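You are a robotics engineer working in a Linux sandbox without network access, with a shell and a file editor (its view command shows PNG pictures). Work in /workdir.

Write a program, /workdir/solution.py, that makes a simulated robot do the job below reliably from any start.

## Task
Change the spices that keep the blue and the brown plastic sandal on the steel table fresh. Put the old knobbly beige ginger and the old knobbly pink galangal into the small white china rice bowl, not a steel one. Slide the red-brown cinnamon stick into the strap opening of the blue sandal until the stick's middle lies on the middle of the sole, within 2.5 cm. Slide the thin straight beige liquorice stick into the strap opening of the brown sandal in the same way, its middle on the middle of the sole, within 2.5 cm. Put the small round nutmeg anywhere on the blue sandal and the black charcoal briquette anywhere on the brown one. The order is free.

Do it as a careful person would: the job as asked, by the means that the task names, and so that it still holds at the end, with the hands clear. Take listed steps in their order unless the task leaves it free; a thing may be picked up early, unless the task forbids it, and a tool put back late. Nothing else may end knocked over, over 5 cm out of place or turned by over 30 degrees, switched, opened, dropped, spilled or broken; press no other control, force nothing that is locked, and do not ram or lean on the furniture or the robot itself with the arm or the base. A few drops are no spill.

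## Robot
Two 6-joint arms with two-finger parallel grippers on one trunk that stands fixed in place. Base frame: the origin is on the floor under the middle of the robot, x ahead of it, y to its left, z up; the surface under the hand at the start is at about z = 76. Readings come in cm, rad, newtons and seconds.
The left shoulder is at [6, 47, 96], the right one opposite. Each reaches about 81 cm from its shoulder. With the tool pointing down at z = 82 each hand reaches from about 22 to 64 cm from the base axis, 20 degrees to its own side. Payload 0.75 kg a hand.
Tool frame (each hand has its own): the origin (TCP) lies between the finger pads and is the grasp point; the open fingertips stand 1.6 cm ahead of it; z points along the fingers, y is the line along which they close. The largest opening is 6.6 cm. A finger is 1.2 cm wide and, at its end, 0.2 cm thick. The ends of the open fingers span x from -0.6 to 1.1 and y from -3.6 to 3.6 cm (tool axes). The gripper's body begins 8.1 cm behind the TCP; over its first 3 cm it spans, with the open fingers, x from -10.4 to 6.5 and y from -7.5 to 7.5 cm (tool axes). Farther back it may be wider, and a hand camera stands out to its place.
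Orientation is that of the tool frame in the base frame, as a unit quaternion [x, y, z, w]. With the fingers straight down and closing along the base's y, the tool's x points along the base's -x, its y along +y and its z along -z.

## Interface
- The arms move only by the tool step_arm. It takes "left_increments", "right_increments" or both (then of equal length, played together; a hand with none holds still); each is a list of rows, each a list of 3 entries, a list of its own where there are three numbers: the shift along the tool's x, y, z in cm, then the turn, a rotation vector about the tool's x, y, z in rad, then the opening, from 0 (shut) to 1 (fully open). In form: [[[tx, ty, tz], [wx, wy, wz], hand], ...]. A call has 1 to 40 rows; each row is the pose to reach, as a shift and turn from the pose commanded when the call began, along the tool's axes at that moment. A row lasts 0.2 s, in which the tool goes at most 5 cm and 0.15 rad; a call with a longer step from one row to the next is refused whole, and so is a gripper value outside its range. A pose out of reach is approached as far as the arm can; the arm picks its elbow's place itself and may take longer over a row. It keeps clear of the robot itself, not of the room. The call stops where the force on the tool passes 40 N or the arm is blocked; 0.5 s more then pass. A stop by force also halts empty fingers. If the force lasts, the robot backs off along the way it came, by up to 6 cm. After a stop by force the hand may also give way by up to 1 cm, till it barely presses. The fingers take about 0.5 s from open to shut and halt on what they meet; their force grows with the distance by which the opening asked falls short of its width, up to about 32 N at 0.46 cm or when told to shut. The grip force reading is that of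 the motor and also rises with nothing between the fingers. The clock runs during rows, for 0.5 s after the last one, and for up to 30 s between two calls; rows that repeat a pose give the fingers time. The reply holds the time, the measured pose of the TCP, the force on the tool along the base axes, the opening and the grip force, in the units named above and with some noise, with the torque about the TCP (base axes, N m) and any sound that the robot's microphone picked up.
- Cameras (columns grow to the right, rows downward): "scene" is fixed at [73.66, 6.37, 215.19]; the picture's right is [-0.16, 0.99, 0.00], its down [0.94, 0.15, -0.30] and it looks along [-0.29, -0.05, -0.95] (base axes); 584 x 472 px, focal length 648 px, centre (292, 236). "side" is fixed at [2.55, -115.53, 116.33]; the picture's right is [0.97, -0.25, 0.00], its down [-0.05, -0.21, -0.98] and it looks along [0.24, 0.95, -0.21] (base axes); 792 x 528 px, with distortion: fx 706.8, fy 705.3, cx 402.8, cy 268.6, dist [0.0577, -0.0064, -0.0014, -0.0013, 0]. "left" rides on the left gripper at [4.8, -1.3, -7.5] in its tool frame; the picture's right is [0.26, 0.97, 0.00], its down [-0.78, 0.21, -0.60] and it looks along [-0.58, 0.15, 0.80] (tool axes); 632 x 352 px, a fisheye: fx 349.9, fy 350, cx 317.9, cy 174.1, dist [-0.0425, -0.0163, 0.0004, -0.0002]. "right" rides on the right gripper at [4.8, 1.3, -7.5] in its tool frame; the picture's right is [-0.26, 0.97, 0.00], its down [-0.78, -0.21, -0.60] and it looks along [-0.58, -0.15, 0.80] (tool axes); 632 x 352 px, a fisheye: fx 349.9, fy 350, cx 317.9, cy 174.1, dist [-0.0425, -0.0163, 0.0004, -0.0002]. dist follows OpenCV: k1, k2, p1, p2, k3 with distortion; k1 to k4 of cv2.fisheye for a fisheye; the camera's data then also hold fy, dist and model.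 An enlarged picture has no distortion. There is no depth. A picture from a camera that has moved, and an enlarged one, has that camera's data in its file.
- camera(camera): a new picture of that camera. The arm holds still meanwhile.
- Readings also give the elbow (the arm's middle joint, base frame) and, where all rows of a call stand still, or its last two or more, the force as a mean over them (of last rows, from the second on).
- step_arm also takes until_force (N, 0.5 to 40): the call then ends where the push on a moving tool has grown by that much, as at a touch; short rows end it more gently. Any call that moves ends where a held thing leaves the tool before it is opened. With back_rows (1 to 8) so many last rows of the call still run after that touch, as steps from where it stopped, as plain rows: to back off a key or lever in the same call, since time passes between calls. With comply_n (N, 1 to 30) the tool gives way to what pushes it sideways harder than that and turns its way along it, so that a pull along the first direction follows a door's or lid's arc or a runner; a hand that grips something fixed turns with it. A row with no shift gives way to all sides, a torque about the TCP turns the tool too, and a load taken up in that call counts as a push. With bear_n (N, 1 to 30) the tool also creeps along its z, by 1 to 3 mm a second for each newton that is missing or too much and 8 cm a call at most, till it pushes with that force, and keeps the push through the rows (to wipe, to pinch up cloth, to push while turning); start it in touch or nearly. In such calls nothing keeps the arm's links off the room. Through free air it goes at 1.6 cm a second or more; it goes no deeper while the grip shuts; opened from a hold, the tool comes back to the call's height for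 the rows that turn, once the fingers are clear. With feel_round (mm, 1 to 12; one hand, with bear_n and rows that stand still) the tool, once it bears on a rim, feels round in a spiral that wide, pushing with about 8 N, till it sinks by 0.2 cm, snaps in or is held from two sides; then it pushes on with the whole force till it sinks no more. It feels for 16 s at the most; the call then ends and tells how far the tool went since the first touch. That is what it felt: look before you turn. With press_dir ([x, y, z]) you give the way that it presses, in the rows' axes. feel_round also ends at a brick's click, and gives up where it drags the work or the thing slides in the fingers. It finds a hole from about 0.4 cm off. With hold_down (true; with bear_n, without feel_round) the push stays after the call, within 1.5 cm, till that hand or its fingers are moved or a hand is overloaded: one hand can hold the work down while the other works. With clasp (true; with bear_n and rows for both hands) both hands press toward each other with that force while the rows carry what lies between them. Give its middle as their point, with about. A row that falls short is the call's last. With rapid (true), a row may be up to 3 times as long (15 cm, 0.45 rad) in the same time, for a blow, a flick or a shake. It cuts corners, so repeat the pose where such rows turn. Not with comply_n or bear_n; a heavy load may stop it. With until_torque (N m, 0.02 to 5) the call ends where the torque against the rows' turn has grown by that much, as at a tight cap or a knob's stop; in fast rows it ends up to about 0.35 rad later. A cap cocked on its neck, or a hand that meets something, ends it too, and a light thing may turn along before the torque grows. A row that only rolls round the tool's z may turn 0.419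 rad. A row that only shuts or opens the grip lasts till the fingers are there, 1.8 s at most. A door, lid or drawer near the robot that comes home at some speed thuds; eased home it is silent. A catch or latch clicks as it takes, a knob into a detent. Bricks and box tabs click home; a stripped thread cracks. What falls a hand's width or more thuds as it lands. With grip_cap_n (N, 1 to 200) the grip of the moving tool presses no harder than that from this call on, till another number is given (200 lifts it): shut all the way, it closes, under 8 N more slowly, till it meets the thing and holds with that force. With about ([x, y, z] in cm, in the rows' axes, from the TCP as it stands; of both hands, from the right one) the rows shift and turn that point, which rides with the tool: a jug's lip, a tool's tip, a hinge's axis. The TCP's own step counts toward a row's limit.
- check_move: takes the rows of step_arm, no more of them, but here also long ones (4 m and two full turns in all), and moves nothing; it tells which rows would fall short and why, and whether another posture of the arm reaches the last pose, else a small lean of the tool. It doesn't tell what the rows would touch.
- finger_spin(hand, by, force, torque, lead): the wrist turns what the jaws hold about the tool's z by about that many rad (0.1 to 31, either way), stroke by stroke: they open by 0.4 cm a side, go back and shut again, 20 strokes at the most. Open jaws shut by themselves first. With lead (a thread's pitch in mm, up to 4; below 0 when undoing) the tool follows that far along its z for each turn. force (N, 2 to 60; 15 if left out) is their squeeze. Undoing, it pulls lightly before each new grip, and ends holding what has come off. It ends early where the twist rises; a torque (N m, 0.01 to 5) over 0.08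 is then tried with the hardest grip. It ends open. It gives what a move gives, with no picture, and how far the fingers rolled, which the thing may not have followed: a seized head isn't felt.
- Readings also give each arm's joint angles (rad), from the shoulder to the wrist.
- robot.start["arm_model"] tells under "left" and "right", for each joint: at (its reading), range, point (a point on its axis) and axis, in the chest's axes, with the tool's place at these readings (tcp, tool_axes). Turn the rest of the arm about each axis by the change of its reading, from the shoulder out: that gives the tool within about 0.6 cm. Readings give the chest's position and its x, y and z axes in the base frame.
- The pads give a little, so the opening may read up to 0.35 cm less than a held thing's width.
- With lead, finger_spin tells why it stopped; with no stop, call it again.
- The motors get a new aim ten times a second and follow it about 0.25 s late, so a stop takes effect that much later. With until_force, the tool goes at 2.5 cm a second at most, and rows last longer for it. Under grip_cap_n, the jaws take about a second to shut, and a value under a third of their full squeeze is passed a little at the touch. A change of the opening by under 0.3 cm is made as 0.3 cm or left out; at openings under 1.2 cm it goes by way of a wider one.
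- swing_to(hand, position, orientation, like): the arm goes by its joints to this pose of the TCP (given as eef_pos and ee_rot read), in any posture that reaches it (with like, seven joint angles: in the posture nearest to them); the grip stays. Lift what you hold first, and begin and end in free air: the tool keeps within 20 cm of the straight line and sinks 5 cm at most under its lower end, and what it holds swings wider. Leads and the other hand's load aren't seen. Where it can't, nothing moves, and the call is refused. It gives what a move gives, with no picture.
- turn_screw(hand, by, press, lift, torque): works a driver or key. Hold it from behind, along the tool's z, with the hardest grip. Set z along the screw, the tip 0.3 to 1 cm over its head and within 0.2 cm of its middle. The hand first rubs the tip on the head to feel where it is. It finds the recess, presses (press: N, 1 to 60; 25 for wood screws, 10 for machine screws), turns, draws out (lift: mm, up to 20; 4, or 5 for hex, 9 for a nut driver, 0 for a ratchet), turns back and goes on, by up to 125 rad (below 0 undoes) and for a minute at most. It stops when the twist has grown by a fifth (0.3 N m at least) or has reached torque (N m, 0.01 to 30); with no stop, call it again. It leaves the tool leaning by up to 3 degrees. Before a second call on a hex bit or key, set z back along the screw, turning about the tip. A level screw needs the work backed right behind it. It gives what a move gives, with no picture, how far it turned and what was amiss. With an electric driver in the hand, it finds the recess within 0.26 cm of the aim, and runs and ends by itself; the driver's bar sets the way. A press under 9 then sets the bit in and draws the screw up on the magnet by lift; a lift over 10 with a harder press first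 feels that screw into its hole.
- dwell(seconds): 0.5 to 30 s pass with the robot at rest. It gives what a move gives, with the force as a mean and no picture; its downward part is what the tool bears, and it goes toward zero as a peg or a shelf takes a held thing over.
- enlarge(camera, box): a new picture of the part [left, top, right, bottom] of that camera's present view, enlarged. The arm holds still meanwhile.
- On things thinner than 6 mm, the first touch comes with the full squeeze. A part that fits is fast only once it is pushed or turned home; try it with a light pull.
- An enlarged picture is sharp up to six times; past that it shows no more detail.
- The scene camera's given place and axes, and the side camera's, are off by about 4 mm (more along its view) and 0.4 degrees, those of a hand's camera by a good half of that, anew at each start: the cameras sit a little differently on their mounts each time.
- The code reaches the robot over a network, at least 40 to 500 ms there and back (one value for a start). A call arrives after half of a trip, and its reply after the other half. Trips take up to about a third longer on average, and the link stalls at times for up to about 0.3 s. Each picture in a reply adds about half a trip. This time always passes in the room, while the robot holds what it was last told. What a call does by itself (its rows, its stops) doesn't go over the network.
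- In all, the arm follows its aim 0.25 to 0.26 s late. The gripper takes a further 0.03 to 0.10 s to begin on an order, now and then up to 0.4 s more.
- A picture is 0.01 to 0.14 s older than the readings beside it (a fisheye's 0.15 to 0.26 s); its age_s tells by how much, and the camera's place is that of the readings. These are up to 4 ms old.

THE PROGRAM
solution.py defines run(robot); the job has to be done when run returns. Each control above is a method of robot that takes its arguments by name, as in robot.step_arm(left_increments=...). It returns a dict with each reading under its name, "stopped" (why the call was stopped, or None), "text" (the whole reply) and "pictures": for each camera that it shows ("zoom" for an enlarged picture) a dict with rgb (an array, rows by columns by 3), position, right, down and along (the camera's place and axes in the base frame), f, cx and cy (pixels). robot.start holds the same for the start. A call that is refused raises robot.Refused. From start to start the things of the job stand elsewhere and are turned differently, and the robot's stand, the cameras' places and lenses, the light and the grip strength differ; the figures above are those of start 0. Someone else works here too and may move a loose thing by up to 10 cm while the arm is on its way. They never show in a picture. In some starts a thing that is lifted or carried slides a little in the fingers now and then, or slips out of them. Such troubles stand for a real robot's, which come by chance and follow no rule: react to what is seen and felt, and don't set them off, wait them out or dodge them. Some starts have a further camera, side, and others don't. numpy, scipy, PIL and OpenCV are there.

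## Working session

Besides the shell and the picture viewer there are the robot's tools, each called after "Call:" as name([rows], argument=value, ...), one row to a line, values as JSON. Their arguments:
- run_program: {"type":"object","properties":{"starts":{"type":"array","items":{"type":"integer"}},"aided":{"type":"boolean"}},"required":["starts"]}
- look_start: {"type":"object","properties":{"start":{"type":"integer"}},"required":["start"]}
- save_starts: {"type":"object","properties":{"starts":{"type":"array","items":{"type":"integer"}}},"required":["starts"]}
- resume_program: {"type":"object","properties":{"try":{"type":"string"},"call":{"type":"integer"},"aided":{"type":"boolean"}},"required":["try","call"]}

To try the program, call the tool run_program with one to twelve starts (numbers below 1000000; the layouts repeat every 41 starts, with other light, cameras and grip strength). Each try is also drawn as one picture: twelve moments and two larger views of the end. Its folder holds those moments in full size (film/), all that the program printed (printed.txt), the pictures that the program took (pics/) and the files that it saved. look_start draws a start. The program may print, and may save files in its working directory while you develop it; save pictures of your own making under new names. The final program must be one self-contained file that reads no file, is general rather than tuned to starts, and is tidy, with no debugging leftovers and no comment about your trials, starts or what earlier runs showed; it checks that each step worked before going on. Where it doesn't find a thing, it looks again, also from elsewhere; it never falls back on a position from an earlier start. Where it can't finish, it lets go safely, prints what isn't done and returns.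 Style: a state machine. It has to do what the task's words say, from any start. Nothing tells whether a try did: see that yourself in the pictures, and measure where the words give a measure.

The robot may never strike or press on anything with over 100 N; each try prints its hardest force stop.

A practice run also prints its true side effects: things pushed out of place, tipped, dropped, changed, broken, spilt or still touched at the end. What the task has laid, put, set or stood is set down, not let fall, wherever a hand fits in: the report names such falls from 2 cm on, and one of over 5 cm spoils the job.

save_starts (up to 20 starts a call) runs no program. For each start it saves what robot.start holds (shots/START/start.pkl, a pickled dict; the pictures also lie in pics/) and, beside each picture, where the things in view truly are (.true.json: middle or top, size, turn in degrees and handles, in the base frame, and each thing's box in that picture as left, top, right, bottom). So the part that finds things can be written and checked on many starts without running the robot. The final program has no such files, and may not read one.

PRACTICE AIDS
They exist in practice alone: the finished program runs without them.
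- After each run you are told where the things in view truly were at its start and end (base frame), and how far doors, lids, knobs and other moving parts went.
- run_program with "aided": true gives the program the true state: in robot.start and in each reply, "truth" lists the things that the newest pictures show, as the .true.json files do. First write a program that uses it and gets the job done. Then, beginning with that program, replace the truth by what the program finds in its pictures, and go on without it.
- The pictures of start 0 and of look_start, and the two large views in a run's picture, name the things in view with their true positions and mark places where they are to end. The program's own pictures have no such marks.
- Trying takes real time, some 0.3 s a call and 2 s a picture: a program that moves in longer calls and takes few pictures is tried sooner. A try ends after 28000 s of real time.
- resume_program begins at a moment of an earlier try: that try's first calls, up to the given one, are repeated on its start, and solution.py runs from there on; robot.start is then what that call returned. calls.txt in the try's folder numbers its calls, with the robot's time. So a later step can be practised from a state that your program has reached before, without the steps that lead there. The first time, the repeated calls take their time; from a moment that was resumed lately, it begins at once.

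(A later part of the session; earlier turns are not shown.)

Call:
run_program(starts=[1359,1360,1361,1362,1363,1364,1365,1366,1368,1369,1370,1371])

```text
start 1359: the program ran to its end; ended at 534 s after 222 calls; force stops 0; side effects: none; picture: runs/045_start1359/film.png
truly, at the start (base frame, cm): ginger piece middle [54.7, -11.5, 78.8], turned -131.0 degrees; green-flowered rice bowl middle [36.1, 39.1, 78.8], turned -137.0 degrees; galangal piece middle [65.8, 15.1, 78.9], turned 4.0 degrees; cinnamon piece middle [32.9, -12.6, 76.5], turned -180.0 degrees; plastic sandal middle [59.5, -6.0, 79.0], turned 49.0 degrees; liquorice piece middle [33.3, 1.1, 76.5], turned 180.0 degrees; plastic sandal middle [58.6, 14.3, 79.0], turned -176.0 degrees; nutmeg middle [34.9, -5.9, 76.9], turned -71.0 degrees; charcoal briquette middle [37.3, 19.1, 80.5], turned -161.0 degrees; sugar cane press wheel middle [61.4, 30.0, 103.4], turned to 0.0 degrees (shut 0.0, open 360.0); ice shaver spiked plate middle [58.4, -29.0, 106.5], turned to 0.0 degrees (shut 0.0, open 360.0); green-flowered soup bowl middle [56.9, -29.0, 81.1], turned 90.0 degrees; ice shaver clamp middle [58.4, -29.0, 119.4], slid to 0.0 (shut 0.0, open 8.5); sugar cane press upper roller middle [61.4, 43.0, 105.5], turned to 0.0 degrees (shut 0.0, open 360.0); sugar cane press lower roller middle [61.4, 43.0, 96.8], turned to -0.0 degrees (shut 0.0, open 360.0); glass mug middle [51.6, 43.0, 82.2], turned -180.0 degrees
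truly, at the end (base frame, cm): ginger piece middle [35.7, 39.4, 79.8], turned -79.0 degrees; green-flowered rice bowl middle [36.1, 39.1, 78.8], turned -137.0 degrees; galangal piece middle [35.9, 39.4, 77.6], turned 43.0 degrees; cinnamon piece middle [59.7, -5.1, 78.3], turned 51.0 degrees; plastic sandal middle [59.3, -5.9, 79.0], turned 48.0 degrees; liquorice piece middle [58.9, 14.0, 78.3], turned -178.0 degrees; plastic sandal middle [58.5, 13.9, 79.0], turned -176.0 degrees; nutmeg middle [53.9, -11.4, 78.7], turned -174.0 degrees; charcoal briquette middle [65.9, 14.0, 82.3], turned 130.0 degrees; glass mug middle [51.6, 43.0, 82.2], turned -180.0 degrees; ice shaver wheel middle [58.4, -42.4, 116.0], turned to 0.0 degrees (shut 0.0, open 360.0); sugar cane press upper roller middle [61.4, 43.0, 105.5], turned to 0.0 degrees (shut 0.0, open 360.0); ice shaver spiked plate middle [58.4, -29.0, 106.5], turned to 0.0 degrees (shut 0.0, open 360.0); coconut half middle [49.4, -57.0, 78.5], turned 90.0 degrees; sugar cane press wheel middle [61.4, 30.0, 103.4], turned to 0.0 degrees (shut 0.0, open 360.0); ice shaver clamp middle [58.4, -29.0, 119.4], slid to 0.0 (shut 0.0, open 8.5)
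truly, parts that move: sugar cane press wheel turns from 0 (shut) to 360 (open) degrees: 0 at the start, 0 to 0 on the way, 0 at the end; ice shaver spiked plate turns from 0 (shut) to 360 (open) degrees: 0 at the start, 0 to 0 on the way, 0 at the end; ice shaver clamp slides from 0 (shut) to 85 (open) mm: 0 at the start, 0 to 0 on the way, 0 at the end; sugar cane press upper roller turns from 0 (shut) to 360 (open) degrees: 0 at the start, 0 to 0 on the way, 0 at the end; sugar cane press lower roller turns from 0 (shut) to 360 (open) degrees: -0 at the start, -0 to -0 on the way, -0 at the end; ice shaver wheel turns from 0 (shut) to 360 (open) degrees: 0 at the start, 0 to 0 on the way, 0 at the end
all six things are in place

start 1360: the program ran to its end; ended at 443 s after 187 calls; force stops 0; side effects: none; picture: runs/045_start1360/film.png
truly, at the start (base frame, cm): ginger piece middle [44.0, -13.0, 78.8], turned 180.0 degrees; green-flowered rice bowl middle [37.3, 33.0, 78.8], turned -152.0 degrees; galangal piece middle [44.0, 3.7, 78.9], turned 180.0 degrees; cinnamon piece middle [37.1, -34.6, 76.5], turned -180.0 degrees; plastic sandal middle [51.3, -13.0, 79.0], turned 0.0 degrees; liquorice piece middle [32.9, -9.7, 76.5], turned 180.0 degrees; plastic sandal middle [51.3, 4.0, 79.0], turned 0.0 degrees; nutmeg middle [37.6, -3.7, 76.9], turned 165.0 degrees; charcoal briquette middle [54.2, 14.9, 80.5], turned 49.0 degrees; sugar cane press wheel middle [61.4, 20.0, 103.4], turned to 0.0 degrees (shut 0.0, open 360.0); sugar cane press upper roller middle [61.4, 33.0, 105.5], turned to 0.0 degrees (shut 0.0, open 360.0); ice shaver spiked plate middle [58.4, -39.0, 106.5], turned to 0.0 degrees (shut 0.0, open 360.0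); sugar cane press lower roller middle [61.4, 33.0, 96.8], turned to -0.0 degrees (shut 0.0, open 360.0); glass mug middle [51.6, 33.0, 82.2], turned -180.0 degrees; ice shaver clamp middle [58.4, -39.0, 119.4], slid to 0.0 (shut 0.0, open 8.5); green-flowered soup bowl middle [56.9, -39.0, 81.1], turned 90.0 degrees
truly, at the end (base frame, cm): ginger piece middle [35.4, 34.2, 79.5], turned -116.0 degrees; green-flowered rice bowl middle [37.1, 33.2, 78.8], turned -152.0 degrees; galangal piece middle [37.3, 33.2, 77.7], turned -162.0 degrees; cinnamon piece middle [51.9, -13.4, 78.3], turned 180.0 degrees; plastic sandal middle [51.2, -13.3, 79.0], turned 1.0 degrees; liquorice piece middle [52.1, 4.0, 78.3], turned -4.0 degrees; plastic sandal middle [51.2, 4.0, 79.0], turned 0.0 degrees; nutmeg middle [43.6, -13.7, 78.7], turned -14.0 degrees; charcoal briquette middle [42.5, 4.8, 82.3], turned -2.0 degrees; ice shaver spiked plate middle [58.4, -39.0, 106.5], turned to 0.0 degrees (shut 0.0, open 360.0); glass mug middle [51.6, 33.0, 82.2], turned -180.0 degrees; ice shaver clamp middle [58.4, -39.0, 119.4], slid to 0.0 (shut 0.0, open 8.5); sugar cane press lower roller middle [61.4, 33.0, 96.8], turned to -0.0 degrees (shut 0.0, open 360.0); green-flowered soup bowl middle [56.9, -39.0, 81.1], turned 90.0 degrees; coconut half middle [49.4, -67.0, 78.5], turned 90.0 degrees; sugar cane press wheel middle [61.4, 20.0, 103.4], turned to 0.0 degrees (shut 0.0, open 360.0)
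truly, parts that move: sugar cane press wheel turns from 0 (shut) to 360 (open) degrees: 0 at the start, 0 to 0 on the way, 0 at the end; sugar cane press upper roller turns from 0 (shut) to 360 (open) degrees: 0 at the start, 0 to 0 on the way, 0 at the end; ice shaver spiked plate turns from 0 (shut) to 360 (open) degrees: 0 at the start, 0 to 0 on the way, 0 at the end; sugar cane press lower roller turns from 0 (shut) to 360 (open) degrees: -0 at the start, -0 to -0 on the way, -0 at the end; ice shaver clamp slides from 0 (shut) to 85 (open) mm: 0 at the start, 0 to 0 on the way, 0 at the end; ice shaver wheel turns from 0 (shut) to 360 (open) degrees: 0 at the start, 0 to 0 on the way, 0 at the end
all six things are in place

start 1361: the program ran to its end; ended at 449 s after 183 calls; force stops 0; side effects: none; picture: runs/045_start1361/film.png
truly, at the start (base frame, cm): ginger piece middle [49.3, -30.5, 78.8], turned -162.0 degrees; green-flowered rice bowl middle [36.0, 9.2, 78.8], turned -85.0 degrees; galangal piece middle [45.7, -7.1, 78.9], turned -180.0 degrees; cinnamon piece middle [39.6, -46.8, 76.5], turned -180.0 degrees; plastic sandal middle [56.3, -28.3, 79.0], turned 18.0 degrees; liquorice piece middle [40.6, -16.0, 76.5], turned -180.0 degrees; plastic sandal middle [53.0, -6.7, 79.0], turned 0.0 degrees; nutmeg middle [33.6, -24.6, 76.9], turned 30.0 degrees; charcoal briquette middle [52.0, 3.0, 80.5], turned 109.0 degrees; ice shaver spiked plate middle [63.4, -49.0, 106.5], turned to 0.0 degrees (shut 0.0, open 360.0); ice shaver clamp middle [63.4, -49.0, 119.4], slid to 0.0 (shut 0.0, open 8.5); ice shaver wheel middle [63.4, -62.4, 116.0], turned to 0.0 degrees (shut 0.0, open 360.0); sugar cane press wheel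 middle [66.4, 10.1, 103.4], turned to 0.0 degrees (shut 0.0, open 360.0); green-flowered soup bowl middle [61.9, -49.0, 81.1], turned 90.0 degrees; glass mug middle [56.6, 23.0, 82.2], turned -180.0 degrees; sugar cane press lower roller middle [66.4, 23.0, 96.8], turned to -0.0 degrees (shut 0.0, open 360.0)
truly, at the end (base frame, cm): ginger piece middle [34.8, 8.6, 79.3], turned 95.0 degrees; green-flowered rice bowl middle [36.0, 9.2, 78.8], turned -85.0 degrees; galangal piece middle [36.6, 9.4, 77.8], turned -101.0 degrees; cinnamon piece middle [56.4, -28.4, 78.3], turned -165.0 degrees; plastic sandal middle [56.5, -28.3, 79.0], turned 18.0 degrees; liquorice piece middle [52.2, -6.9, 78.3], turned -7.0 degrees; plastic sandal middle [53.0, -6.7, 79.0], turned 0.0 degrees; nutmeg middle [48.1, -30.6, 78.7], turned -86.0 degrees; charcoal briquette middle [44.3, -6.4, 82.3], turned 102.0 degrees; ice shaver spiked plate middle [63.4, -49.0, 106.5], turned to 0.0 degrees (shut 0.0, open 360.0); ice shaver clamp middle [63.4, -49.0, 119.4], slid to 0.0 (shut 0.0, open 8.5); green-flowered soup bowl middle [61.9, -49.0, 81.1], turned 90.0 degrees; glass mug middle [56.6, 23.0, 82.2], turned -180.0 degrees
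truly, parts that move: ice shaver spiked plate turns from 0 (shut) to 360 (open) degrees: 0 at the start, 0 to 0 on the way, 0 at the end; ice shaver clamp slides from 0 (shut) to 85 (open) mm: 0 at the start, 0 to 0 on the way, 0 at the end; ice shaver wheel turns from 0 (shut) to 360 (open) degrees: 0 at the start, 0 to 0 on the way, 0 at the end; sugar cane press wheel turns from 0 (shut) to 360 (open) degrees: 0 at the start, 0 to 0 on the way, 0 at the end; sugar cane press lower roller turns from 0 (shut) to 360 (open) degrees: -0 at the start, -0 to -0 on the way, -0 at the end; sugar cane press upper roller turns from 0 (shut) to 360 (open) degrees: 0 at the start, 0 to 0 on the way, 0 at the end
all six things are in place

start 1362: the program ran to its end; ended at 498 s after 210 calls; force stops 0; side effects: none; picture: runs/045_start1362/film.png
truly, at the start (base frame, cm): ginger piece middle [47.3, -22.3, 78.8], turned -171.0 degrees; green-flowered rice bowl middle [34.0, 18.3, 78.8], turned 168.0 degrees; galangal piece middle [64.0, 2.3, 78.9], turned 3.0 degrees; cinnamon piece middle [36.2, -32.4, 76.5], turned -180.0 degrees; plastic sandal middle [54.4, -21.2, 79.0], turned 9.0 degrees; liquorice piece middle [31.1, -11.5, 76.5], turned 180.0 degrees; plastic sandal middle [56.8, 1.6, 79.0], turned -177.0 degrees; nutmeg middle [30.7, -18.1, 76.9], turned 73.0 degrees; charcoal briquette middle [54.6, 11.6, 80.5], turned -41.0 degrees; sugar cane press wheel middle [61.4, 15.0, 103.4], turned to 0.0 degrees (shut 0.0, open 360.0); sugar cane press upper roller middle [61.4, 28.0, 105.5], turned to 0.0 degrees (shut 0.0, open 360.0); glass mug middle [51.6, 28.0, 82.2], turned -180.0 degrees; sugar cane press lower roller middle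 [61.4, 28.0, 96.8], turned to -0.0 degrees (shut 0.0, open 360.0); ice shaver spiked plate middle [58.4, -44.0, 106.5], turned to 0.0 degrees (shut 0.0, open 360.0); ice shaver clamp middle [58.4, -44.0, 119.4], slid to 0.0 (shut 0.0, open 8.5); green-flowered soup bowl middle [56.9, -44.0, 81.1], turned 90.0 degrees
truly, at the end (base frame, cm): ginger piece middle [35.6, 18.5, 79.3], turned -97.0 degrees; green-flowered rice bowl middle [34.0, 18.3, 78.8], turned 168.0 degrees; galangal piece middle [33.6, 18.2, 77.7], turned 53.0 degrees; cinnamon piece middle [54.9, -21.6, 78.3], turned 8.0 degrees; plastic sandal middle [54.4, -21.4, 79.0], turned 10.0 degrees; liquorice piece middle [57.3, 1.6, 78.3], turned -177.0 degrees; plastic sandal middle [56.4, 1.5, 79.0], turned -175.0 degrees; nutmeg middle [46.7, -22.9, 78.7], turned 71.0 degrees; charcoal briquette middle [47.1, 0.7, 82.3], turned -84.0 degrees; ice shaver spiked plate middle [58.4, -44.0, 106.5], turned to 0.0 degrees (shut 0.0, open 360.0); ice shaver clamp middle [58.4, -44.0, 119.4], slid to 0.0 (shut 0.0, open 8.5); glass mug middle [51.6, 28.0, 82.2], turned -180.0 degrees; green-flowered soup bowl middle [56.9, -44.0, 81.1], turned 90.0 degrees; sugar cane press upper roller middle [61.4, 28.0, 105.5], turned to 0.0 degrees (shut 0.0, open 360.0); sugar cane press lower roller middle [61.4, 28.0, 96.8], turned to -0.0 degrees (shut 0.0, open 360.0)
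truly, parts that move: sugar cane press wheel turns from 0 (shut) to 360 (open) degrees: 0 at the start, 0 to 0 on the way, 0 at the end; sugar cane press upper roller turns from 0 (shut) to 360 (open) degrees: 0 at the start, 0 to 0 on the way, 0 at the end; sugar cane press lower roller turns from 0 (shut) to 360 (open) degrees: -0 at the start, -0 to -0 on the way, -0 at the end; ice shaver spiked plate turns from 0 (shut) to 360 (open) degrees: 0 at the start, 0 to 0 on the way, 0 at the end; ice shaver clamp slides from 0 (shut) to 85 (open) mm: 0 at the start, 0 to 0 on the way, 0 at the end; ice shaver wheel turns from 0 (shut) to 360 (open) degrees: 0 at the start, 0 to 0 on the way, 0 at the end
all six things are in place

start 1363: the program ran to its end; ended at 605 s after 253 calls; force stops 0; side effects: none; picture: runs/045_start1363/film.png
truly, at the start (base frame, cm): ginger piece middle [52.3, -8.4, 78.8], turned -171.0 degrees; green-flowered rice bowl middle [37.0, 27.9, 78.8], turned 97.0 degrees; galangal piece middle [57.2, 8.9, 78.9], turned -116.0 degrees; cinnamon piece middle [36.5, -20.6, 76.5], turned -180.0 degrees; plastic sandal middle [59.4, -7.3, 79.0], turned 9.0 degrees; liquorice piece middle [29.8, -4.4, 76.5], turned 180.0 degrees; plastic sandal middle [60.1, 15.5, 79.0], turned 64.0 degrees; nutmeg middle [28.3, -9.0, 76.9], turned -138.0 degrees; charcoal briquette middle [40.8, 13.1, 80.5], turned -169.0 degrees; coconut grater burr middle [54.4, -80.0, 97.0], turned to 0.0 degrees (shut 0.0, open 360.0); sugar cane press wheel middle [61.4, 30.0, 103.4], turned to 0.0 degrees (shut 0.0, open 360.0); steel bowl middle [51.9, -80.0, 79.1], turned 90.0 degrees; glass mug middle [51.6, 43.0, 82.2], turned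 -180.0 degrees; sugar cane press lower roller middle [61.4, 43.0, 96.8], turned to -0.0 degrees (shut 0.0, open 360.0); coconut half middle [49.4, -57.0, 78.5], turned 90.0 degrees; sugar cane press upper roller middle [61.4, 43.0, 105.5], turned to 0.0 degrees (shut 0.0, open 360.0)
truly, at the end (base frame, cm): ginger piece middle [38.3, 26.8, 79.2], turned 42.0 degrees; green-flowered rice bowl middle [37.0, 27.9, 78.8], turned 97.0 degrees; galangal piece middle [37.0, 28.5, 77.6], turned 21.0 degrees; cinnamon piece middle [59.0, -7.0, 78.3], turned -173.0 degrees; plastic sandal middle [59.6, -7.5, 79.0], turned 9.0 degrees; liquorice piece middle [60.9, 15.9, 78.3], turned 65.0 degrees; plastic sandal middle [60.4, 16.1, 79.0], turned 64.0 degrees; nutmeg middle [51.8, -8.9, 78.7], turned 17.0 degrees; charcoal briquette middle [55.3, 9.2, 82.3], turned 138.0 degrees; glass mug middle [51.6, 43.0, 82.2], turned -180.0 degrees; ice shaver wheel middle [58.4, -42.4, 116.0], turned to 0.0 degrees (shut 0.0, open 360.0); ice shaver spiked plate middle [58.4, -29.0, 106.5], turned to 0.0 degrees (shut 0.0, open 360.0); sugar cane press lower roller middle [61.4, 43.0, 96.8], turned to -0.0 degrees (shut 0.0, open 360.0); coconut half middle [49.4, -57.0, 78.5], turned 90.0 degrees; sugar cane press wheel middle [61.4, 30.0, 103.4], turned to 0.0 degrees (shut 0.0, open 360.0); ice shaver clamp middle [58.4, -29.0, 119.4], slid to 0.0 (shut 0.0, open 8.5)
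truly, parts that move: coconut grater burr turns from 0 (shut) to 360 (open) degrees: 0 at the start, 0 to 0 on the way, 0 at the end; sugar cane press wheel turns from 0 (shut) to 360 (open) degrees: 0 at the start, 0 to 0 on the way, 0 at the end; sugar cane press lower roller turns from 0 (shut) to 360 (open) degrees: -0 at the start, -0 to -0 on the way, -0 at the end; sugar cane press upper roller turns from 0 (shut) to 360 (open) degrees: 0 at the start, 0 to 0 on the way, 0 at the end; ice shaver wheel turns from 0 (shut) to 360 (open) degrees: 0 at the start, 0 to 0 on the way, 0 at the end; ice shaver spiked plate turns from 0 (shut) to 360 (open) degrees: 0 at the start, 0 to 0 on the way, 0 at the end; ice shaver clamp slides from 0 (shut) to 85 (open) mm: 0 at the start, 0 to 0 on the way, 0 at the end
all six things are in place

start 1364: the program ran to its end; ended at 385 s after 168 calls; force stops 0; side effects: none; picture: runs/045_start1364/film.png
truly, at the start (base frame, cm): ginger piece middle [42.5, -3.1, 78.8], turned -169.0 degrees; green-flowered rice bowl middle [39.0, 35.5, 78.8], turned 179.0 degrees; galangal piece middle [44.0, 13.7, 78.9], turned 180.0 degrees; cinnamon piece middle [38.6, -27.0, 76.5], turned -180.0 degrees; plastic sandal middle [49.6, -1.8, 79.0], turned 11.0 degrees; liquorice piece middle [30.6, 6.0, 76.5], turned 180.0 degrees; plastic sandal middle [51.3, 14.0, 79.0], turned 0.0 degrees; nutmeg middle [28.3, -7.0, 76.9], turned -98.0 degrees; charcoal briquette middle [59.0, 24.2, 80.5], turned -124.0 degrees; ice shaver spiked plate middle [58.4, -29.0, 106.5], turned to 0.0 degrees (shut 0.0, open 360.0); sugar cane press wheel middle [61.4, 30.0, 103.4], turned to 0.0 degrees (shut 0.0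, open 360.0); green-flowered soup bowl middle [56.9, -29.0, 81.1], turned 90.0 degrees; ice shaver clamp middle [58.4, -29.0, 119.4], slid to 0.0 (shut 0.0, open 8.5); sugar cane press upper roller middle [61.4, 43.0, 105.5], turned to 0.0 degrees (shut 0.0, open 360.0); sugar cane press lower roller middle [61.4, 43.0, 96.8], turned to -0.0 degrees (shut 0.0, open 360.0); glass mug middle [51.6, 43.0, 82.2], turned -180.0 degrees
truly, at the end (base frame, cm): ginger piece middle [40.2, 34.8, 79.5], turned -138.0 degrees; green-flowered rice bowl middle [39.0, 35.6, 78.8], turned 179.0 degrees; galangal piece middle [39.3, 35.4, 77.7], turned -146.0 degrees; cinnamon piece middle [49.7, -1.1, 78.3], turned -166.0 degrees; plastic sandal middle [49.7, -1.6, 79.0], turned 10.0 degrees; liquorice piece middle [51.7, 13.7, 78.3], turned -4.0 degrees; plastic sandal middle [51.2, 13.8, 79.0], turned 0.0 degrees; nutmeg middle [41.3, -3.2, 78.7], turned 55.0 degrees; charcoal briquette middle [42.8, 14.0, 82.3], turned 180.0 degrees; glass mug middle [51.6, 43.0, 82.2], turned -180.0 degrees; ice shaver wheel middle [58.4, -42.4, 116.0], turned to 0.0 degrees (shut 0.0, open 360.0); ice shaver spiked plate middle [58.4, -29.0, 106.5], turned to 0.0 degrees (shut 0.0, open 360.0); sugar cane press upper roller middle [61.4, 43.0, 105.5], turned to 0.0 degrees (shut 0.0, open 360.0); sugar cane press lower roller middle [61.4, 43.0, 96.8], turned to -0.0 degrees (shut 0.0, open 360.0); coconut half middle [49.4, -57.0, 78.5], turned 90.0 degrees; sugar cane press wheel middle [61.4, 30.0, 103.4], turned to 0.0 degrees (shut 0.0, open 360.0)
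truly, parts that move: ice shaver spiked plate turns from 0 (shut) to 360 (open) degrees: 0 at the start, 0 to 0 on the way, 0 at the end; sugar cane press wheel turns from 0 (shut) to 360 (open) degrees: 0 at the start, 0 to 0 on the way, 0 at the end; ice shaver clamp slides from 0 (shut) to 85 (open) mm: 0 at the start, 0 to 0 on the way, 0 at the end; sugar cane press upper roller turns from 0 (shut) to 360 (open) degrees: 0 at the start, 0 to 0 on the way, 0 at the end; sugar cane press lower roller turns from 0 (shut) to 360 (open) degrees: -0 at the start, -0 to -0 on the way, -0 at the end; ice shaver wheel turns from 0 (shut) to 360 (open) degrees: 0 at the start, 0 to 0 on the way, 0 at the end
all six things are in place

start 1365: the program ran to its end; ended at 472 s after 197 calls; force stops 0; side effects: none; picture: runs/045_start1365/film.png
truly, at the start (base frame, cm): ginger piece middle [50.3, -6.3, 78.8], turned -178.0 degrees; green-flowered rice bowl middle [36.7, 28.5, 78.8], turned -68.0 degrees; galangal piece middle [67.4, 15.9, 78.9], turned 14.0 degrees; cinnamon piece middle [40.7, -22.5, 76.5], turned -180.0 degrees; plastic sandal middle [57.6, -6.1, 79.0], turned 2.0 degrees; liquorice piece middle [30.5, 4.9, 76.5], turned 180.0 degrees; plastic sandal middle [60.5, 13.8, 79.0], turned -166.0 degrees; nutmeg middle [35.7, -6.1, 76.9], turned 0.0 degrees; charcoal briquette middle [49.7, 28.3, 80.5], turned 100.0 degrees; ice shaver spiked plate middle [58.4, -29.0, 106.5], turned to 0.0 degrees (shut 0.0, open 360.0); sugar cane press wheel middle [61.4, 30.0, 103.4], turned to 0.0 degrees (shut 0.0, open 360.0); green-flowered soup bowl middle [56.9, -29.0, 81.1], turned 90.0 degrees; ice shaver clamp middle [58.4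, -29.0, 119.4], slid to 0.0 (shut 0.0, open 8.5); sugar cane press upper roller middle [61.4, 43.0, 105.5], turned to 0.0 degrees (shut 0.0, open 360.0); sugar cane press lower roller middle [61.4, 43.0, 96.8], turned to -0.0 degrees (shut 0.0, open 360.0); glass mug middle [51.6, 43.0, 82.2], turned -180.0 degrees
truly, at the end (base frame, cm): ginger piece middle [35.2, 29.4, 79.2], turned -116.0 degrees; green-flowered rice bowl middle [36.7, 28.5, 78.8], turned -68.0 degrees; galangal piece middle [36.3, 28.4, 77.7], turned 76.0 degrees; cinnamon piece middle [57.9, -6.2, 78.3], turned -180.0 degrees; plastic sandal middle [57.5, -6.4, 79.0], turned 2.0 degrees; liquorice piece middle [58.6, 13.1, 78.3], turned 13.0 degrees; plastic sandal middle [58.2, 13.2, 79.0], turned -168.0 degrees; nutmeg middle [48.9, -6.4, 78.7], turned -2.0 degrees; charcoal briquette middle [66.7, 15.4, 82.3], turned 60.0 degrees; glass mug middle [51.6, 43.0, 82.2], turned -180.0 degrees; ice shaver wheel middle [58.4, -42.4, 116.0], turned to 0.0 degrees (shut 0.0, open 360.0); ice shaver spiked plate middle [58.4, -29.0, 106.5], turned to 0.0 degrees (shut 0.0, open 360.0); sugar cane press upper roller middle [61.4, 43.0, 105.5], turned to 0.0 degrees (shut 0.0, open 360.0); coconut half middle [49.4, -57.0, 78.5], turned 90.0 degrees; sugar cane press lower roller middle [61.4, 43.0, 96.8], turned to -0.0 degrees (shut 0.0, open 360.0); sugar cane press wheel middle [61.4, 30.0, 103.4], turned to 0.0 degrees (shut 0.0, open 360.0)
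truly, parts that move: ice shaver spiked plate turns from 0 (shut) to 360 (open) degrees: 0 at the start, 0 to 0 on the way, 0 at the end; sugar cane press wheel turns from 0 (shut) to 360 (open) degrees: 0 at the start, 0 to 0 on the way, 0 at the end; ice shaver clamp slides from 0 (shut) to 85 (open) mm: 0 at the start, 0 to 0 on the way, 0 at the end; sugar cane press upper roller turns from 0 (shut) to 360 (open) degrees: 0 at the start, 0 to 0 on the way, 0 at the end; sugar cane press lower roller turns from 0 (shut) to 360 (open) degrees: -0 at the start, -0 to -0 on the way, -0 at the end; ice shaver wheel turns from 0 (shut) to 360 (open) degrees: 0 at the start, 0 to 0 on the way, 0 at the end
all six things are in place

start 1366: the program ran to its end; ended at 419 s after 182 calls; force stops 0; side effects: none; picture: runs/045_start1366/film.png
truly, at the start (base frame, cm): ginger piece middle [44.0, -3.0, 78.8], turned -180.0 degrees; green-flowered rice bowl middle [34.4, 36.2, 78.8], turned -144.0 degrees; galangal piece middle [65.9, 11.9, 78.9], turned -59.0 degrees; cinnamon piece middle [37.5, -29.0, 76.5], turned -180.0 degrees; plastic sandal middle [51.3, -3.0, 79.0], turned 0.0 degrees; liquorice piece middle [29.5, 0.5, 76.5], turned -180.0 degrees; plastic sandal middle [61.9, 17.9, 79.0], turned 121.0 degrees; nutmeg middle [34.6, -19.7, 76.9], turned -43.0 degrees; charcoal briquette middle [40.8, 17.1, 80.5], turned -161.0 degrees; sugar cane press wheel middle [61.4, 30.1, 103.4], turned to 0.0 degrees (shut 0.0, open 360.0); sugar cane press lower roller middle [61.4, 43.0, 96.8], turned to -0.0 degrees (shut 0.0, open 360.0); sugar cane press upper roller middle [61.4, 43.0, 105.5], turned to 0.0 degrees (shut 0.0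, open 360.0); glass mug middle [51.6, 43.0, 82.2], turned -180.0 degrees; ice shaver spiked plate middle [58.4, -29.0, 106.5], turned to 0.0 degrees (shut 0.0, open 360.0); ice shaver clamp middle [58.4, -29.0, 119.4], slid to 0.0 (shut 0.0, open 8.5)
truly, at the end (base frame, cm): ginger piece middle [35.2, 36.0, 79.8], turned -98.0 degrees; green-flowered rice bowl middle [34.4, 36.2, 78.8], turned -144.0 degrees; galangal piece middle [34.2, 36.6, 77.7], turned 1.0 degrees; cinnamon piece middle [51.6, -2.7, 78.3], turned -179.0 degrees; plastic sandal middle [51.2, -3.1, 79.0], turned 0.0 degrees; liquorice piece middle [62.6, 17.6, 78.3], turned 128.0 degrees; plastic sandal middle [61.8, 17.9, 79.0], turned 121.0 degrees; nutmeg middle [43.3, -2.8, 78.7], turned 139.0 degrees; charcoal briquette middle [66.0, 10.4, 82.3], turned 117.0 degrees; glass mug middle [51.6, 43.0, 82.2], turned -180.0 degrees; ice shaver wheel middle [58.4, -42.4, 116.0], turned to 0.0 degrees (shut 0.0, open 360.0); sugar cane press upper roller middle [61.4, 43.0, 105.5], turned to 0.0 degrees (shut 0.0, open 360.0); ice shaver spiked plate middle [58.4, -29.0, 106.5], turned to 0.0 degrees (shut 0.0, open 360.0); sugar cane press lower roller middle [61.4, 43.0, 96.8], turned to -0.0 degrees (shut 0.0, open 360.0); coconut half middle [49.4, -57.0, 78.5], turned 90.0 degrees; sugar cane press wheel middle [61.4, 30.1, 103.4], turned to 0.0 degrees (shut 0.0, open 360.0)
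truly, parts that move: sugar cane press wheel turns from 0 (shut) to 360 (open) degrees: 0 at the start, 0 to 0 on the way, 0 at the end; sugar cane press lower roller turns from 0 (shut) to 360 (open) degrees: -0 at the start, -0 to -0 on the way, -0 at the end; sugar cane press upper roller turns from 0 (shut) to 360 (open) degrees: 0 at the start, 0 to 0 on the way, 0 at the end; ice shaver spiked plate turns from 0 (shut) to 360 (open) degrees: 0 at the start, 0 to 0 on the way, 0 at the end; ice shaver clamp slides from 0 (shut) to 85 (open) mm: 0 at the start, 0 to 0 on the way, 0 at the end; ice shaver wheel turns from 0 (shut) to 360 (open) degrees: 0 at the start, 0 to 0 on the way, 0 at the end
all six things are in place

start 1368: the program ran to its end; ended at 397 s after 181 calls; force stops 0; side effects: none; picture: runs/045_start1368/film.png
truly, at the start (base frame, cm): ginger piece middle [64.0, -17.0, 78.8], turned -9.0 degrees; green-flowered rice bowl middle [38.4, 15.9, 78.8], turned -103.0 degrees; galangal piece middle [42.6, -2.4, 78.9], turned -180.0 degrees; cinnamon piece middle [32.6, -17.5, 76.5], turned -180.0 degrees; plastic sandal middle [56.9, -15.8, 79.0], turned 171.0 degrees; liquorice piece middle [35.8, -10.3, 76.5], turned -180.0 degrees; plastic sandal middle [49.9, -2.1, 79.0], turned 0.0 degrees; nutmeg middle [35.6, -24.8, 76.9], turned -42.0 degrees; charcoal briquette middle [52.5, 7.4, 80.5], turned 45.0 degrees; sugar cane press wheel middle [61.4, 15.1, 103.4], turned to 0.0 degrees (shut 0.0, open 360.0); ice shaver spiked plate middle [58.4, -44.0, 106.5], turned to 0.0 degrees (shut 0.0, open 360.0); sugar cane press upper roller middle [61.4, 28.0, 105.5], turned to 0.0 degrees (shut 0.0, open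 360.0); sugar cane press lower roller middle [61.4, 28.0, 96.8], turned to -0.0 degrees (shut 0.0, open 360.0); ice shaver clamp middle [58.4, -44.0, 119.4], slid to 0.0 (shut 0.0, open 8.5); glass mug middle [51.6, 28.0, 82.2], turned -180.0 degrees; green-flowered soup bowl middle [56.9, -44.0, 81.1], turned 90.0 degrees
truly, at the end (base frame, cm): ginger piece middle [39.9, 14.9, 79.4], turned 59.0 degrees; green-flowered rice bowl middle [38.4, 15.9, 78.8], turned -103.0 degrees; galangal piece middle [38.3, 15.6, 77.7], turned -156.0 degrees; cinnamon piece middle [56.8, -16.1, 78.3], turned -8.0 degrees; plastic sandal middle [56.9, -15.8, 79.0], turned 171.0 degrees; liquorice piece middle [50.2, -2.2, 78.3], turned -178.0 degrees; plastic sandal middle [49.9, -2.1, 79.0], turned 0.0 degrees; nutmeg middle [65.3, -17.5, 78.7], turned -160.0 degrees; charcoal briquette middle [41.2, -2.3, 82.3], turned -30.0 degrees; ice shaver spiked plate middle [58.4, -44.0, 106.5], turned to 0.0 degrees (shut 0.0, open 360.0); glass mug middle [51.6, 28.0, 82.2], turned -180.0 degrees; green-flowered soup bowl middle [56.9, -44.0, 81.1], turned 90.0 degrees; sugar cane press upper roller middle [61.4, 28.0, 105.5], turned to 0.0 degrees (shut 0.0, open 360.0); sugar cane press lower roller middle [61.4, 28.0, 96.8], turned to -0.0 degrees (shut 0.0, open 360.0)
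truly, parts that move: sugar cane press wheel turns from 0 (shut) to 360 (open) degrees: 0 at the start, 0 to 0 on the way, 0 at the end; ice shaver spiked plate turns from 0 (shut) to 360 (open) degrees: 0 at the start, 0 to 0 on the way, 0 at the end; sugar cane press upper roller turns from 0 (shut) to 360 (open) degrees: 0 at the start, 0 to 0 on the way, 0 at the end; sugar cane press lower roller turns from 0 (shut) to 360 (open) degrees: -0 at the start, -0 to -0 on the way, -0 at the end; ice shaver clamp slides from 0 (shut) to 85 (open) mm: 0 at the start, 0 to 0 on the way, 0 at the end
all six things are in place

start 1369: the program ran to its end; ended at 612 s after 248 calls; force stops 0; side effects: none; picture: runs/045_start1369/film.png
truly, at the start (base frame, cm): ginger piece middle [69.9, -17.4, 78.8], turned -12.0 degrees; green-flowered rice bowl middle [42.5, 27.9, 78.8], turned 173.0 degrees; galangal piece middle [53.9, -0.2, 78.9], turned -1.0 degrees; cinnamon piece middle [37.7, -35.6, 76.5], turned -180.0 degrees; plastic sandal middle [62.9, -15.8, 79.0], turned 168.0 degrees; liquorice piece middle [37.9, -8.1, 76.5], turned 180.0 degrees; plastic sandal middle [46.7, -0.4, 79.0], turned 179.0 degrees; nutmeg middle [35.1, -32.0, 76.9], turned 39.0 degrees; charcoal briquette middle [40.8, 11.8, 80.5], turned 9.0 degrees; sugar cane press wheel middle [66.4, 15.0, 103.4], turned to 0.0 degrees (shut 0.0, open 360.0); glass mug middle [56.6, 28.0, 82.2], turned -180.0 degrees; sugar cane press lower roller middle [66.4, 28.0, 96.8], turned to -0.0 degrees (shut 0.0, open 360.0); coconut half middle [54.4, -72.0, 78.5], turned 90.0 degrees; coconut grater burr middle [59.4, -95.0, 97.0], turned to 0.0 degrees (shut 0.0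, open 360.0); sugar cane press upper roller middle [66.4, 28.0, 105.5], turned to 0.0 degrees (shut 0.0, open 360.0); ice shaver wheel middle [63.4, -57.4, 116.0], turned to 0.0 degrees (shut 0.0, open 360.0)
truly, at the end (base frame, cm): ginger piece middle [43.2, 26.5, 79.3], turned -166.0 degrees; green-flowered rice bowl middle [42.5, 27.9, 78.8], turned 173.0 degrees; galangal piece middle [42.3, 27.6, 77.7], turned -178.0 degrees; cinnamon piece middle [62.6, -15.9, 78.3], turned 165.0 degrees; plastic sandal middle [62.6, -16.3, 79.0], turned 169.0 degrees; liquorice piece middle [47.3, 0.0, 78.3], turned -2.0 degrees; plastic sandal middle [46.6, -0.5, 79.0], turned 179.0 degrees; nutmeg middle [53.1, -14.3, 78.7], turned -159.0 degrees; charcoal briquette middle [55.0, -0.7, 82.3], turned -65.0 degrees; ice shaver spiked plate middle [63.4, -44.0, 106.5], turned to 0.0 degrees (shut 0.0, open 360.0); ice shaver clamp middle [63.4, -44.0, 119.4], slid to 0.0 (shut 0.0, open 8.5); glass mug middle [56.6, 28.0, 82.2], turned -180.0 degrees; ice shaver wheel middle [63.4, -57.4, 116.0], turned to 0.0 degrees (shut 0.0, open 360.0); green-flowered soup bowl middle [61.9, -44.0, 81.1], turned 90.0 degrees; sugar cane press upper roller middle [66.4, 28.0, 105.5], turned to 0.0 degrees (shut 0.0, open 360.0)
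truly, parts that move: sugar cane press wheel turns from 0 (shut) to 360 (open) degrees: 0 at the start, 0 to 0 on the way, 0 at the end; sugar cane press lower roller turns from 0 (shut) to 360 (open) degrees: -0 at the start, -0 to -0 on the way, -0 at the end; coconut grater burr turns from 0 (shut) to 360 (open) degrees: 0 at the start, 0 to 0 on the way, 0 at the end; sugar cane press upper roller turns from 0 (shut) to 360 (open) degrees: 0 at the start, 0 to 0 on the way, 0 at the end; ice shaver wheel turns from 0 (shut) to 360 (open) degrees: 0 at the start, 0 to 0 on the way, 0 at the end; ice shaver spiked plate turns from 0 (shut) to 360 (open) degrees: 0 at the start, 0 to 0 on the way, 0 at the end; ice shaver clamp slides from 0 (shut) to 85 (open) mm: 0 at the start, 0 to 0 on the way, 0 at the end
grasp interrupted: stopped in row 2 (right hand): the held thing left the tool; the commanded pose is now the measured one
all six things are in place

start 1370: the program ran to its end; ended at 395 s after 170 calls; force stops 0; side effects: none; picture: runs/045_start1370/film.png
truly, at the start (base frame, cm): ginger piece middle [52.5, -27.1, 78.8], turned 1.0 degrees; green-flowered rice bowl middle [36.5, 6.2, 78.8], turned -126.0 degrees; galangal piece middle [56.8, -10.0, 78.9], turned -93.0 degrees; cinnamon piece middle [38.5, -41.6, 76.5], turned -180.0 degrees; plastic sandal middle [45.3, -27.2, 79.0], turned -179.0 degrees; liquorice piece middle [40.2, -19.2, 76.5], turned -180.0 degrees; plastic sandal middle [56.8, -2.7, 79.0], turned 87.0 degrees; nutmeg middle [30.5, -37.1, 76.9], turned 112.0 degrees; charcoal briquette middle [45.9, -8.5, 80.5], turned 170.0 degrees; sugar cane press wheel middle [61.4, 10.1, 103.4], turned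 to 0.0 degrees (shut 0.0, open 360.0); ice shaver spiked plate middle [58.4, -49.0, 106.5], turned to 0.0 degrees (shut 0.0, open 360.0); ice shaver clamp middle [58.4, -49.0, 119.4], slid to 0.0 (shut 0.0, open 8.5); glass mug middle [51.6, 23.0, 82.2], turned -180.0 degrees; sugar cane press lower roller middle [61.4, 23.0, 96.8], turned to -0.0 degrees (shut 0.0, open 360.0); sugar cane press upper roller middle [61.4, 23.0, 105.5], turned to 0.0 degrees (shut 0.0, open 360.0); green-flowered soup bowl middle [56.9, -49.0, 81.1], turned 90.0 degrees
truly, at the end (base frame, cm): ginger piece middle [36.7, 6.8, 79.7], turned 37.0 degrees; green-flowered rice bowl middle [36.5, 6.2, 78.8], turned -126.0 degrees; galangal piece middle [36.6, 5.9, 77.7], turned -124.0 degrees; cinnamon piece middle [45.3, -26.9, 78.3], turned 0.0 degrees; plastic sandal middle [45.5, -27.2, 79.0], turned -180.0 degrees; liquorice piece middle [56.7, -2.7, 78.3], turned -88.0 degrees; plastic sandal middle [56.8, -2.7, 79.0], turned 87.0 degrees; nutmeg middle [54.0, -27.0, 78.7], turned 173.0 degrees; charcoal briquette middle [55.4, -11.4, 82.3], turned -176.0 degrees; ice shaver spiked plate middle [58.4, -49.0, 106.5], turned to 0.0 degrees (shut 0.0, open 360.0); ice shaver clamp middle [58.4, -49.0, 119.4], slid to 0.0 (shut 0.0, open 8.5); green-flowered soup bowl middle [56.9, -49.0, 81.1], turned 90.0 degrees; glass mug middle [51.6, 23.0, 82.2], turned -180.0 degrees; ice shaver wheel middle [58.4, -62.4, 116.0], turned to 0.0 degrees (shut 0.0, open 360.0); sugar cane press upper roller middle [61.4, 23.0, 105.5], turned to 0.0 degrees (shut 0.0, open 360.0); sugar cane press lower roller middle [61.4, 23.0, 96.8], turned to -0.0 degrees (shut 0.0, open 360.0)
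truly, parts that move: sugar cane press wheel turns from 0 (shut) to 360 (open) degrees: 0 at the start, 0 to 0 on the way, 0 at the end; ice shaver spiked plate turns from 0 (shut) to 360 (open) degrees: 0 at the start, 0 to 0 on the way, 0 at the end; ice shaver clamp slides from 0 (shut) to 85 (open) mm: 0 at the start, 0 to 0 on the way, 0 at the end; sugar cane press lower roller turns from 0 (shut) to 360 (open) degrees: -0 at the start, -0 to -0 on the way, -0 at the end; sugar cane press upper roller turns from 0 (shut) to 360 (open) degrees: 0 at the start, 0 to 0 on the way, 0 at the end; ice shaver wheel turns from 0 (shut) to 360 (open) degrees: 0 at the start, 0 to 0 on the way, 0 at the end
all six things are in place

start 1371: the program ran to its end; ended at 471 s after 194 calls; force stops 0; side effects: none; picture: runs/045_start1371/film.png
truly, at the start (base frame, cm): ginger piece middle [61.3, -19.0, 78.8], turned -172.0 degrees; green-flowered rice bowl middle [41.0, 26.8, 78.8], turned -20.0 degrees; galangal piece middle [54.9, -3.3, 78.9], turned 175.0 degrees; cinnamon piece middle [44.7, -40.2, 76.5], turned -180.0 degrees; plastic sandal middle [68.5, -18.0, 79.0], turned 8.0 degrees; liquorice piece middle [42.6, -7.5, 76.5], turned -180.0 degrees; plastic sandal middle [62.1, -3.6, 79.0], turned -5.0 degrees; nutmeg middle [40.4, -19.5, 76.9], turned 10.0 degrees; charcoal briquette middle [56.4, 7.7, 80.5], turned -152.0 degrees; sugar cane press wheel middle [66.4, 15.1, 103.4], turned to 0.0 degrees (shut 0.0, open 360.0); ice shaver spiked plate middle [63.4, -44.0, 106.5], turned to 0.0 degrees (shut 0.0, open 360.0); sugar cane press upper roller middle [66.4, 28.0, 105.5], turned to 0.0 degrees (shut 0.0, open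 360.0); sugar cane press lower roller middle [66.4, 28.0, 96.8], turned to -0.0 degrees (shut 0.0, open 360.0); glass mug middle [56.6, 28.0, 82.2], turned -180.0 degrees; ice shaver clamp middle [63.4, -44.0, 119.4], slid to 0.0 (shut 0.0, open 8.5); green-flowered soup bowl middle [61.9, -44.0, 81.1], turned 90.0 degrees
truly, at the end (base frame, cm): ginger piece middle [42.5, 26.0, 79.2], turned 64.0 degrees; green-flowered rice bowl middle [41.0, 26.8, 78.8], turned -21.0 degrees; galangal piece middle [41.2, 26.5, 77.6], turned -129.0 degrees; cinnamon piece middle [68.4, -18.2, 78.3], turned -174.0 degrees; plastic sandal middle [68.5, -18.0, 79.0], turned 8.0 degrees; liquorice piece middle [62.1, -3.7, 78.3], turned -174.0 degrees; plastic sandal middle [62.2, -3.8, 79.0], turned -5.0 degrees; nutmeg middle [60.1, -19.3, 78.7], turned -168.0 degrees; charcoal briquette middle [53.9, -3.1, 82.3], turned 176.0 degrees; ice shaver spiked plate middle [63.4, -44.0, 106.5], turned to 0.0 degrees (shut 0.0, open 360.0); ice shaver clamp middle [63.4, -44.0, 119.4], slid to 0.0 (shut 0.0, open 8.5); glass mug middle [56.6, 28.0, 82.2], turned -180.0 degrees; ice shaver wheel middle [63.4, -57.4, 116.0], turned to 0.0 degrees (shut 0.0, open 360.0); green-flowered soup bowl middle [61.9, -44.0, 81.1], turned 90.0 degrees; sugar cane press upper roller middle [66.4, 28.0, 105.5], turned to 0.0 degrees (shut 0.0, open 360.0)
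truly, parts that move: sugar cane press wheel turns from 0 (shut) to 360 (open) degrees: 0 at the start, 0 to 0 on the way, 0 at the end; ice shaver spiked plate turns from 0 (shut) to 360 (open) degrees: 0 at the start, 0 to 0 on the way, 0 at the end; sugar cane press upper roller turns from 0 (shut) to 360 (open) degrees: 0 at the start, 0 to 0 on the way, 0 at the end; sugar cane press lower roller turns from 0 (shut) to 360 (open) degrees: -0 at the start, -0 to -0 on the way, -0 at the end; ice shaver clamp slides from 0 (shut) to 85 (open) mm: 0 at the start, 0 to 0 on the way, 0 at the end; ice shaver wheel turns from 0 (shut) to 360 (open) degrees: 0 at the start, 0 to 0 on the way, 0 at the end
all six things are in place
```

View /workdir/runs/045_start1369/film.png

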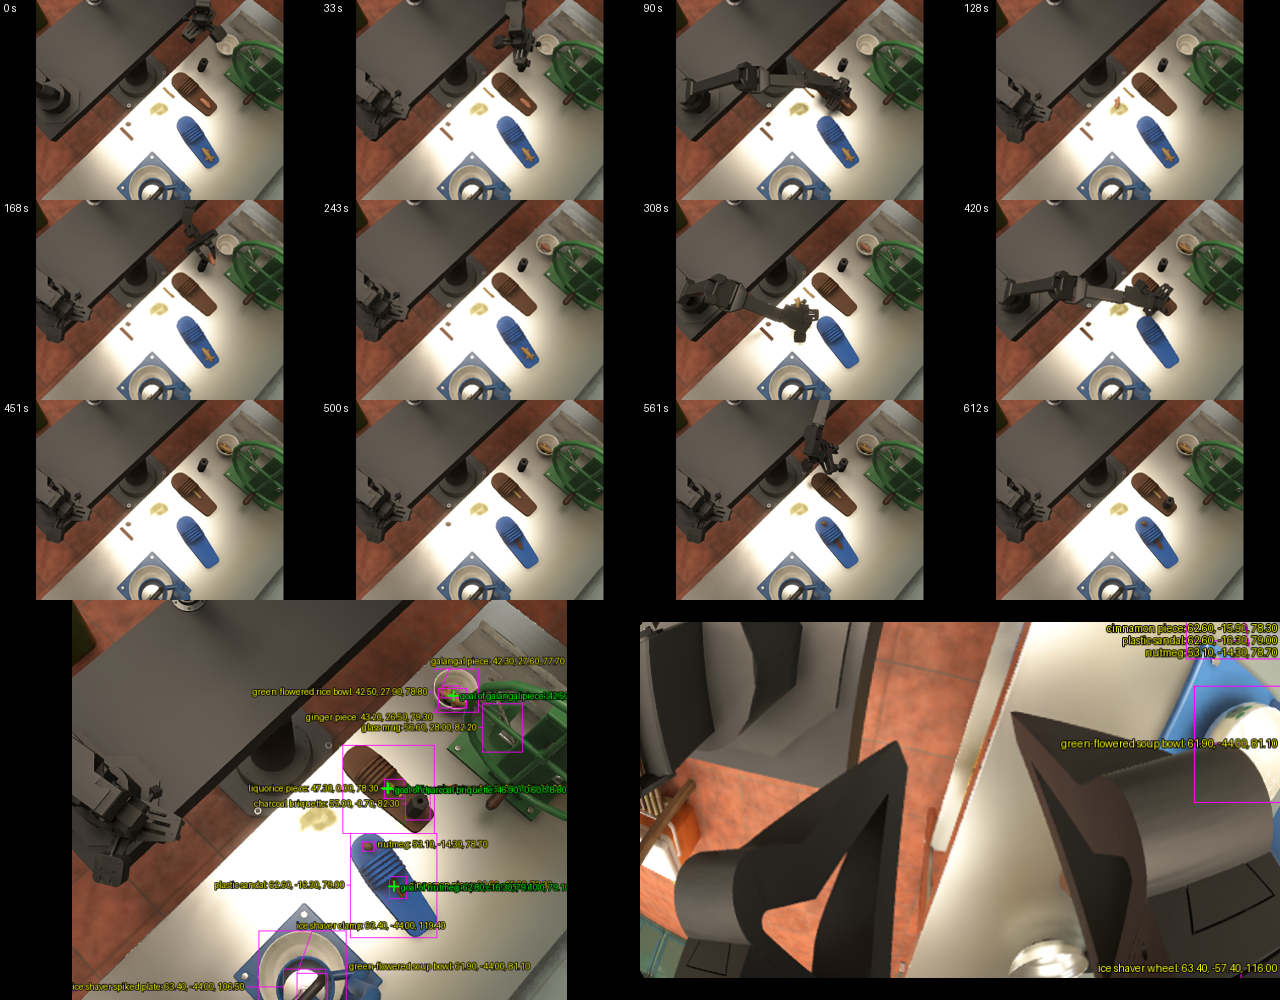

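```bash
cd /workdir; cmp solution.py dev/solution_042_final.py && cmp solution.py runs/045_start1371/solution.py && echo "final build = tested build"; grep -nE "^(import|from) " solution.py; echo "--- file access / leftovers:"; grep -nEi "\bopen\(|pickle|np\.load|imread|imwrite|truth|\bdebug|\btrial|start [0-9]|earlier run|TODO|time\.sleep" solution.py; echo "--- prints:"; grep -n "print(" solution.py; awk 'length>120' solution.py | wc -l; python3 -m pyflakes solution.py 2>/dev/null; sed -n 1,22p solution.py; ls runs/045_start1369/film
```

```text
final build = tested build
8:import contextlib
9:import copy
10:import enum
11:import itertools
12:from collections import Counter, defaultdict
13:from dataclasses import dataclass, replace
15:import cv2
16:import numpy as np
17:from scipy import ndimage
18:from scipy.optimize import least_squares
19:from scipy.spatial.transform import Rotation
--- file access / leftovers:
1124:    def open(self, opening):
2272:            hand.open(self.plan.grasp.opening)
2332:        hand.open(max(release_opening(thing), hand.width + 1.2))
2357:        hand.open(max(hand.width + 1.5, 3.0) if hand.opening == 0 else hand.opening)
--- prints:
1020:            print(f"the {self.name} arm keeps its commanded pose: {refusal}")
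1948:                print(f"{state.name.lower()} interrupted: {reason}")
1951:        print("not done: " + ", ".join(undone) if undone else "all six things are in place")
2101:            print("the machines on the table are not to be seen, so the arms stay where they are")
0
"""Change the spices on the blue and the brown sandal.

The program is a state machine (class Job).  It surveys the table with the scene camera, chooses
a thing that is not yet where it belongs, plans a grasp and a way that keep clear of the two
machines, aims with the hand's camera, carries the thing, sets it down and surveys again, until
the pictures show that all six things are in place.  Lengths are in cm, angles in rad.
"""
import contextlib
import copy
import enum
import itertools
from collections import Counter, defaultdict
from dataclasses import dataclass, replace

import cv2
import numpy as np
from scipy import ndimage
from scipy.optimize import least_squares
from scipy.spatial.transform import Rotation

# ------------------------------------------------------------------------------------------------
# The things of the job and their shapes
00_0s.png
01_33s.png
02_90s.png
03_128s.png
04_168s.png
05_243s.png
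06_308s.png
07_420s.png
08_451s.png
09_500s.png
10_561s.png
11_612s.png
```

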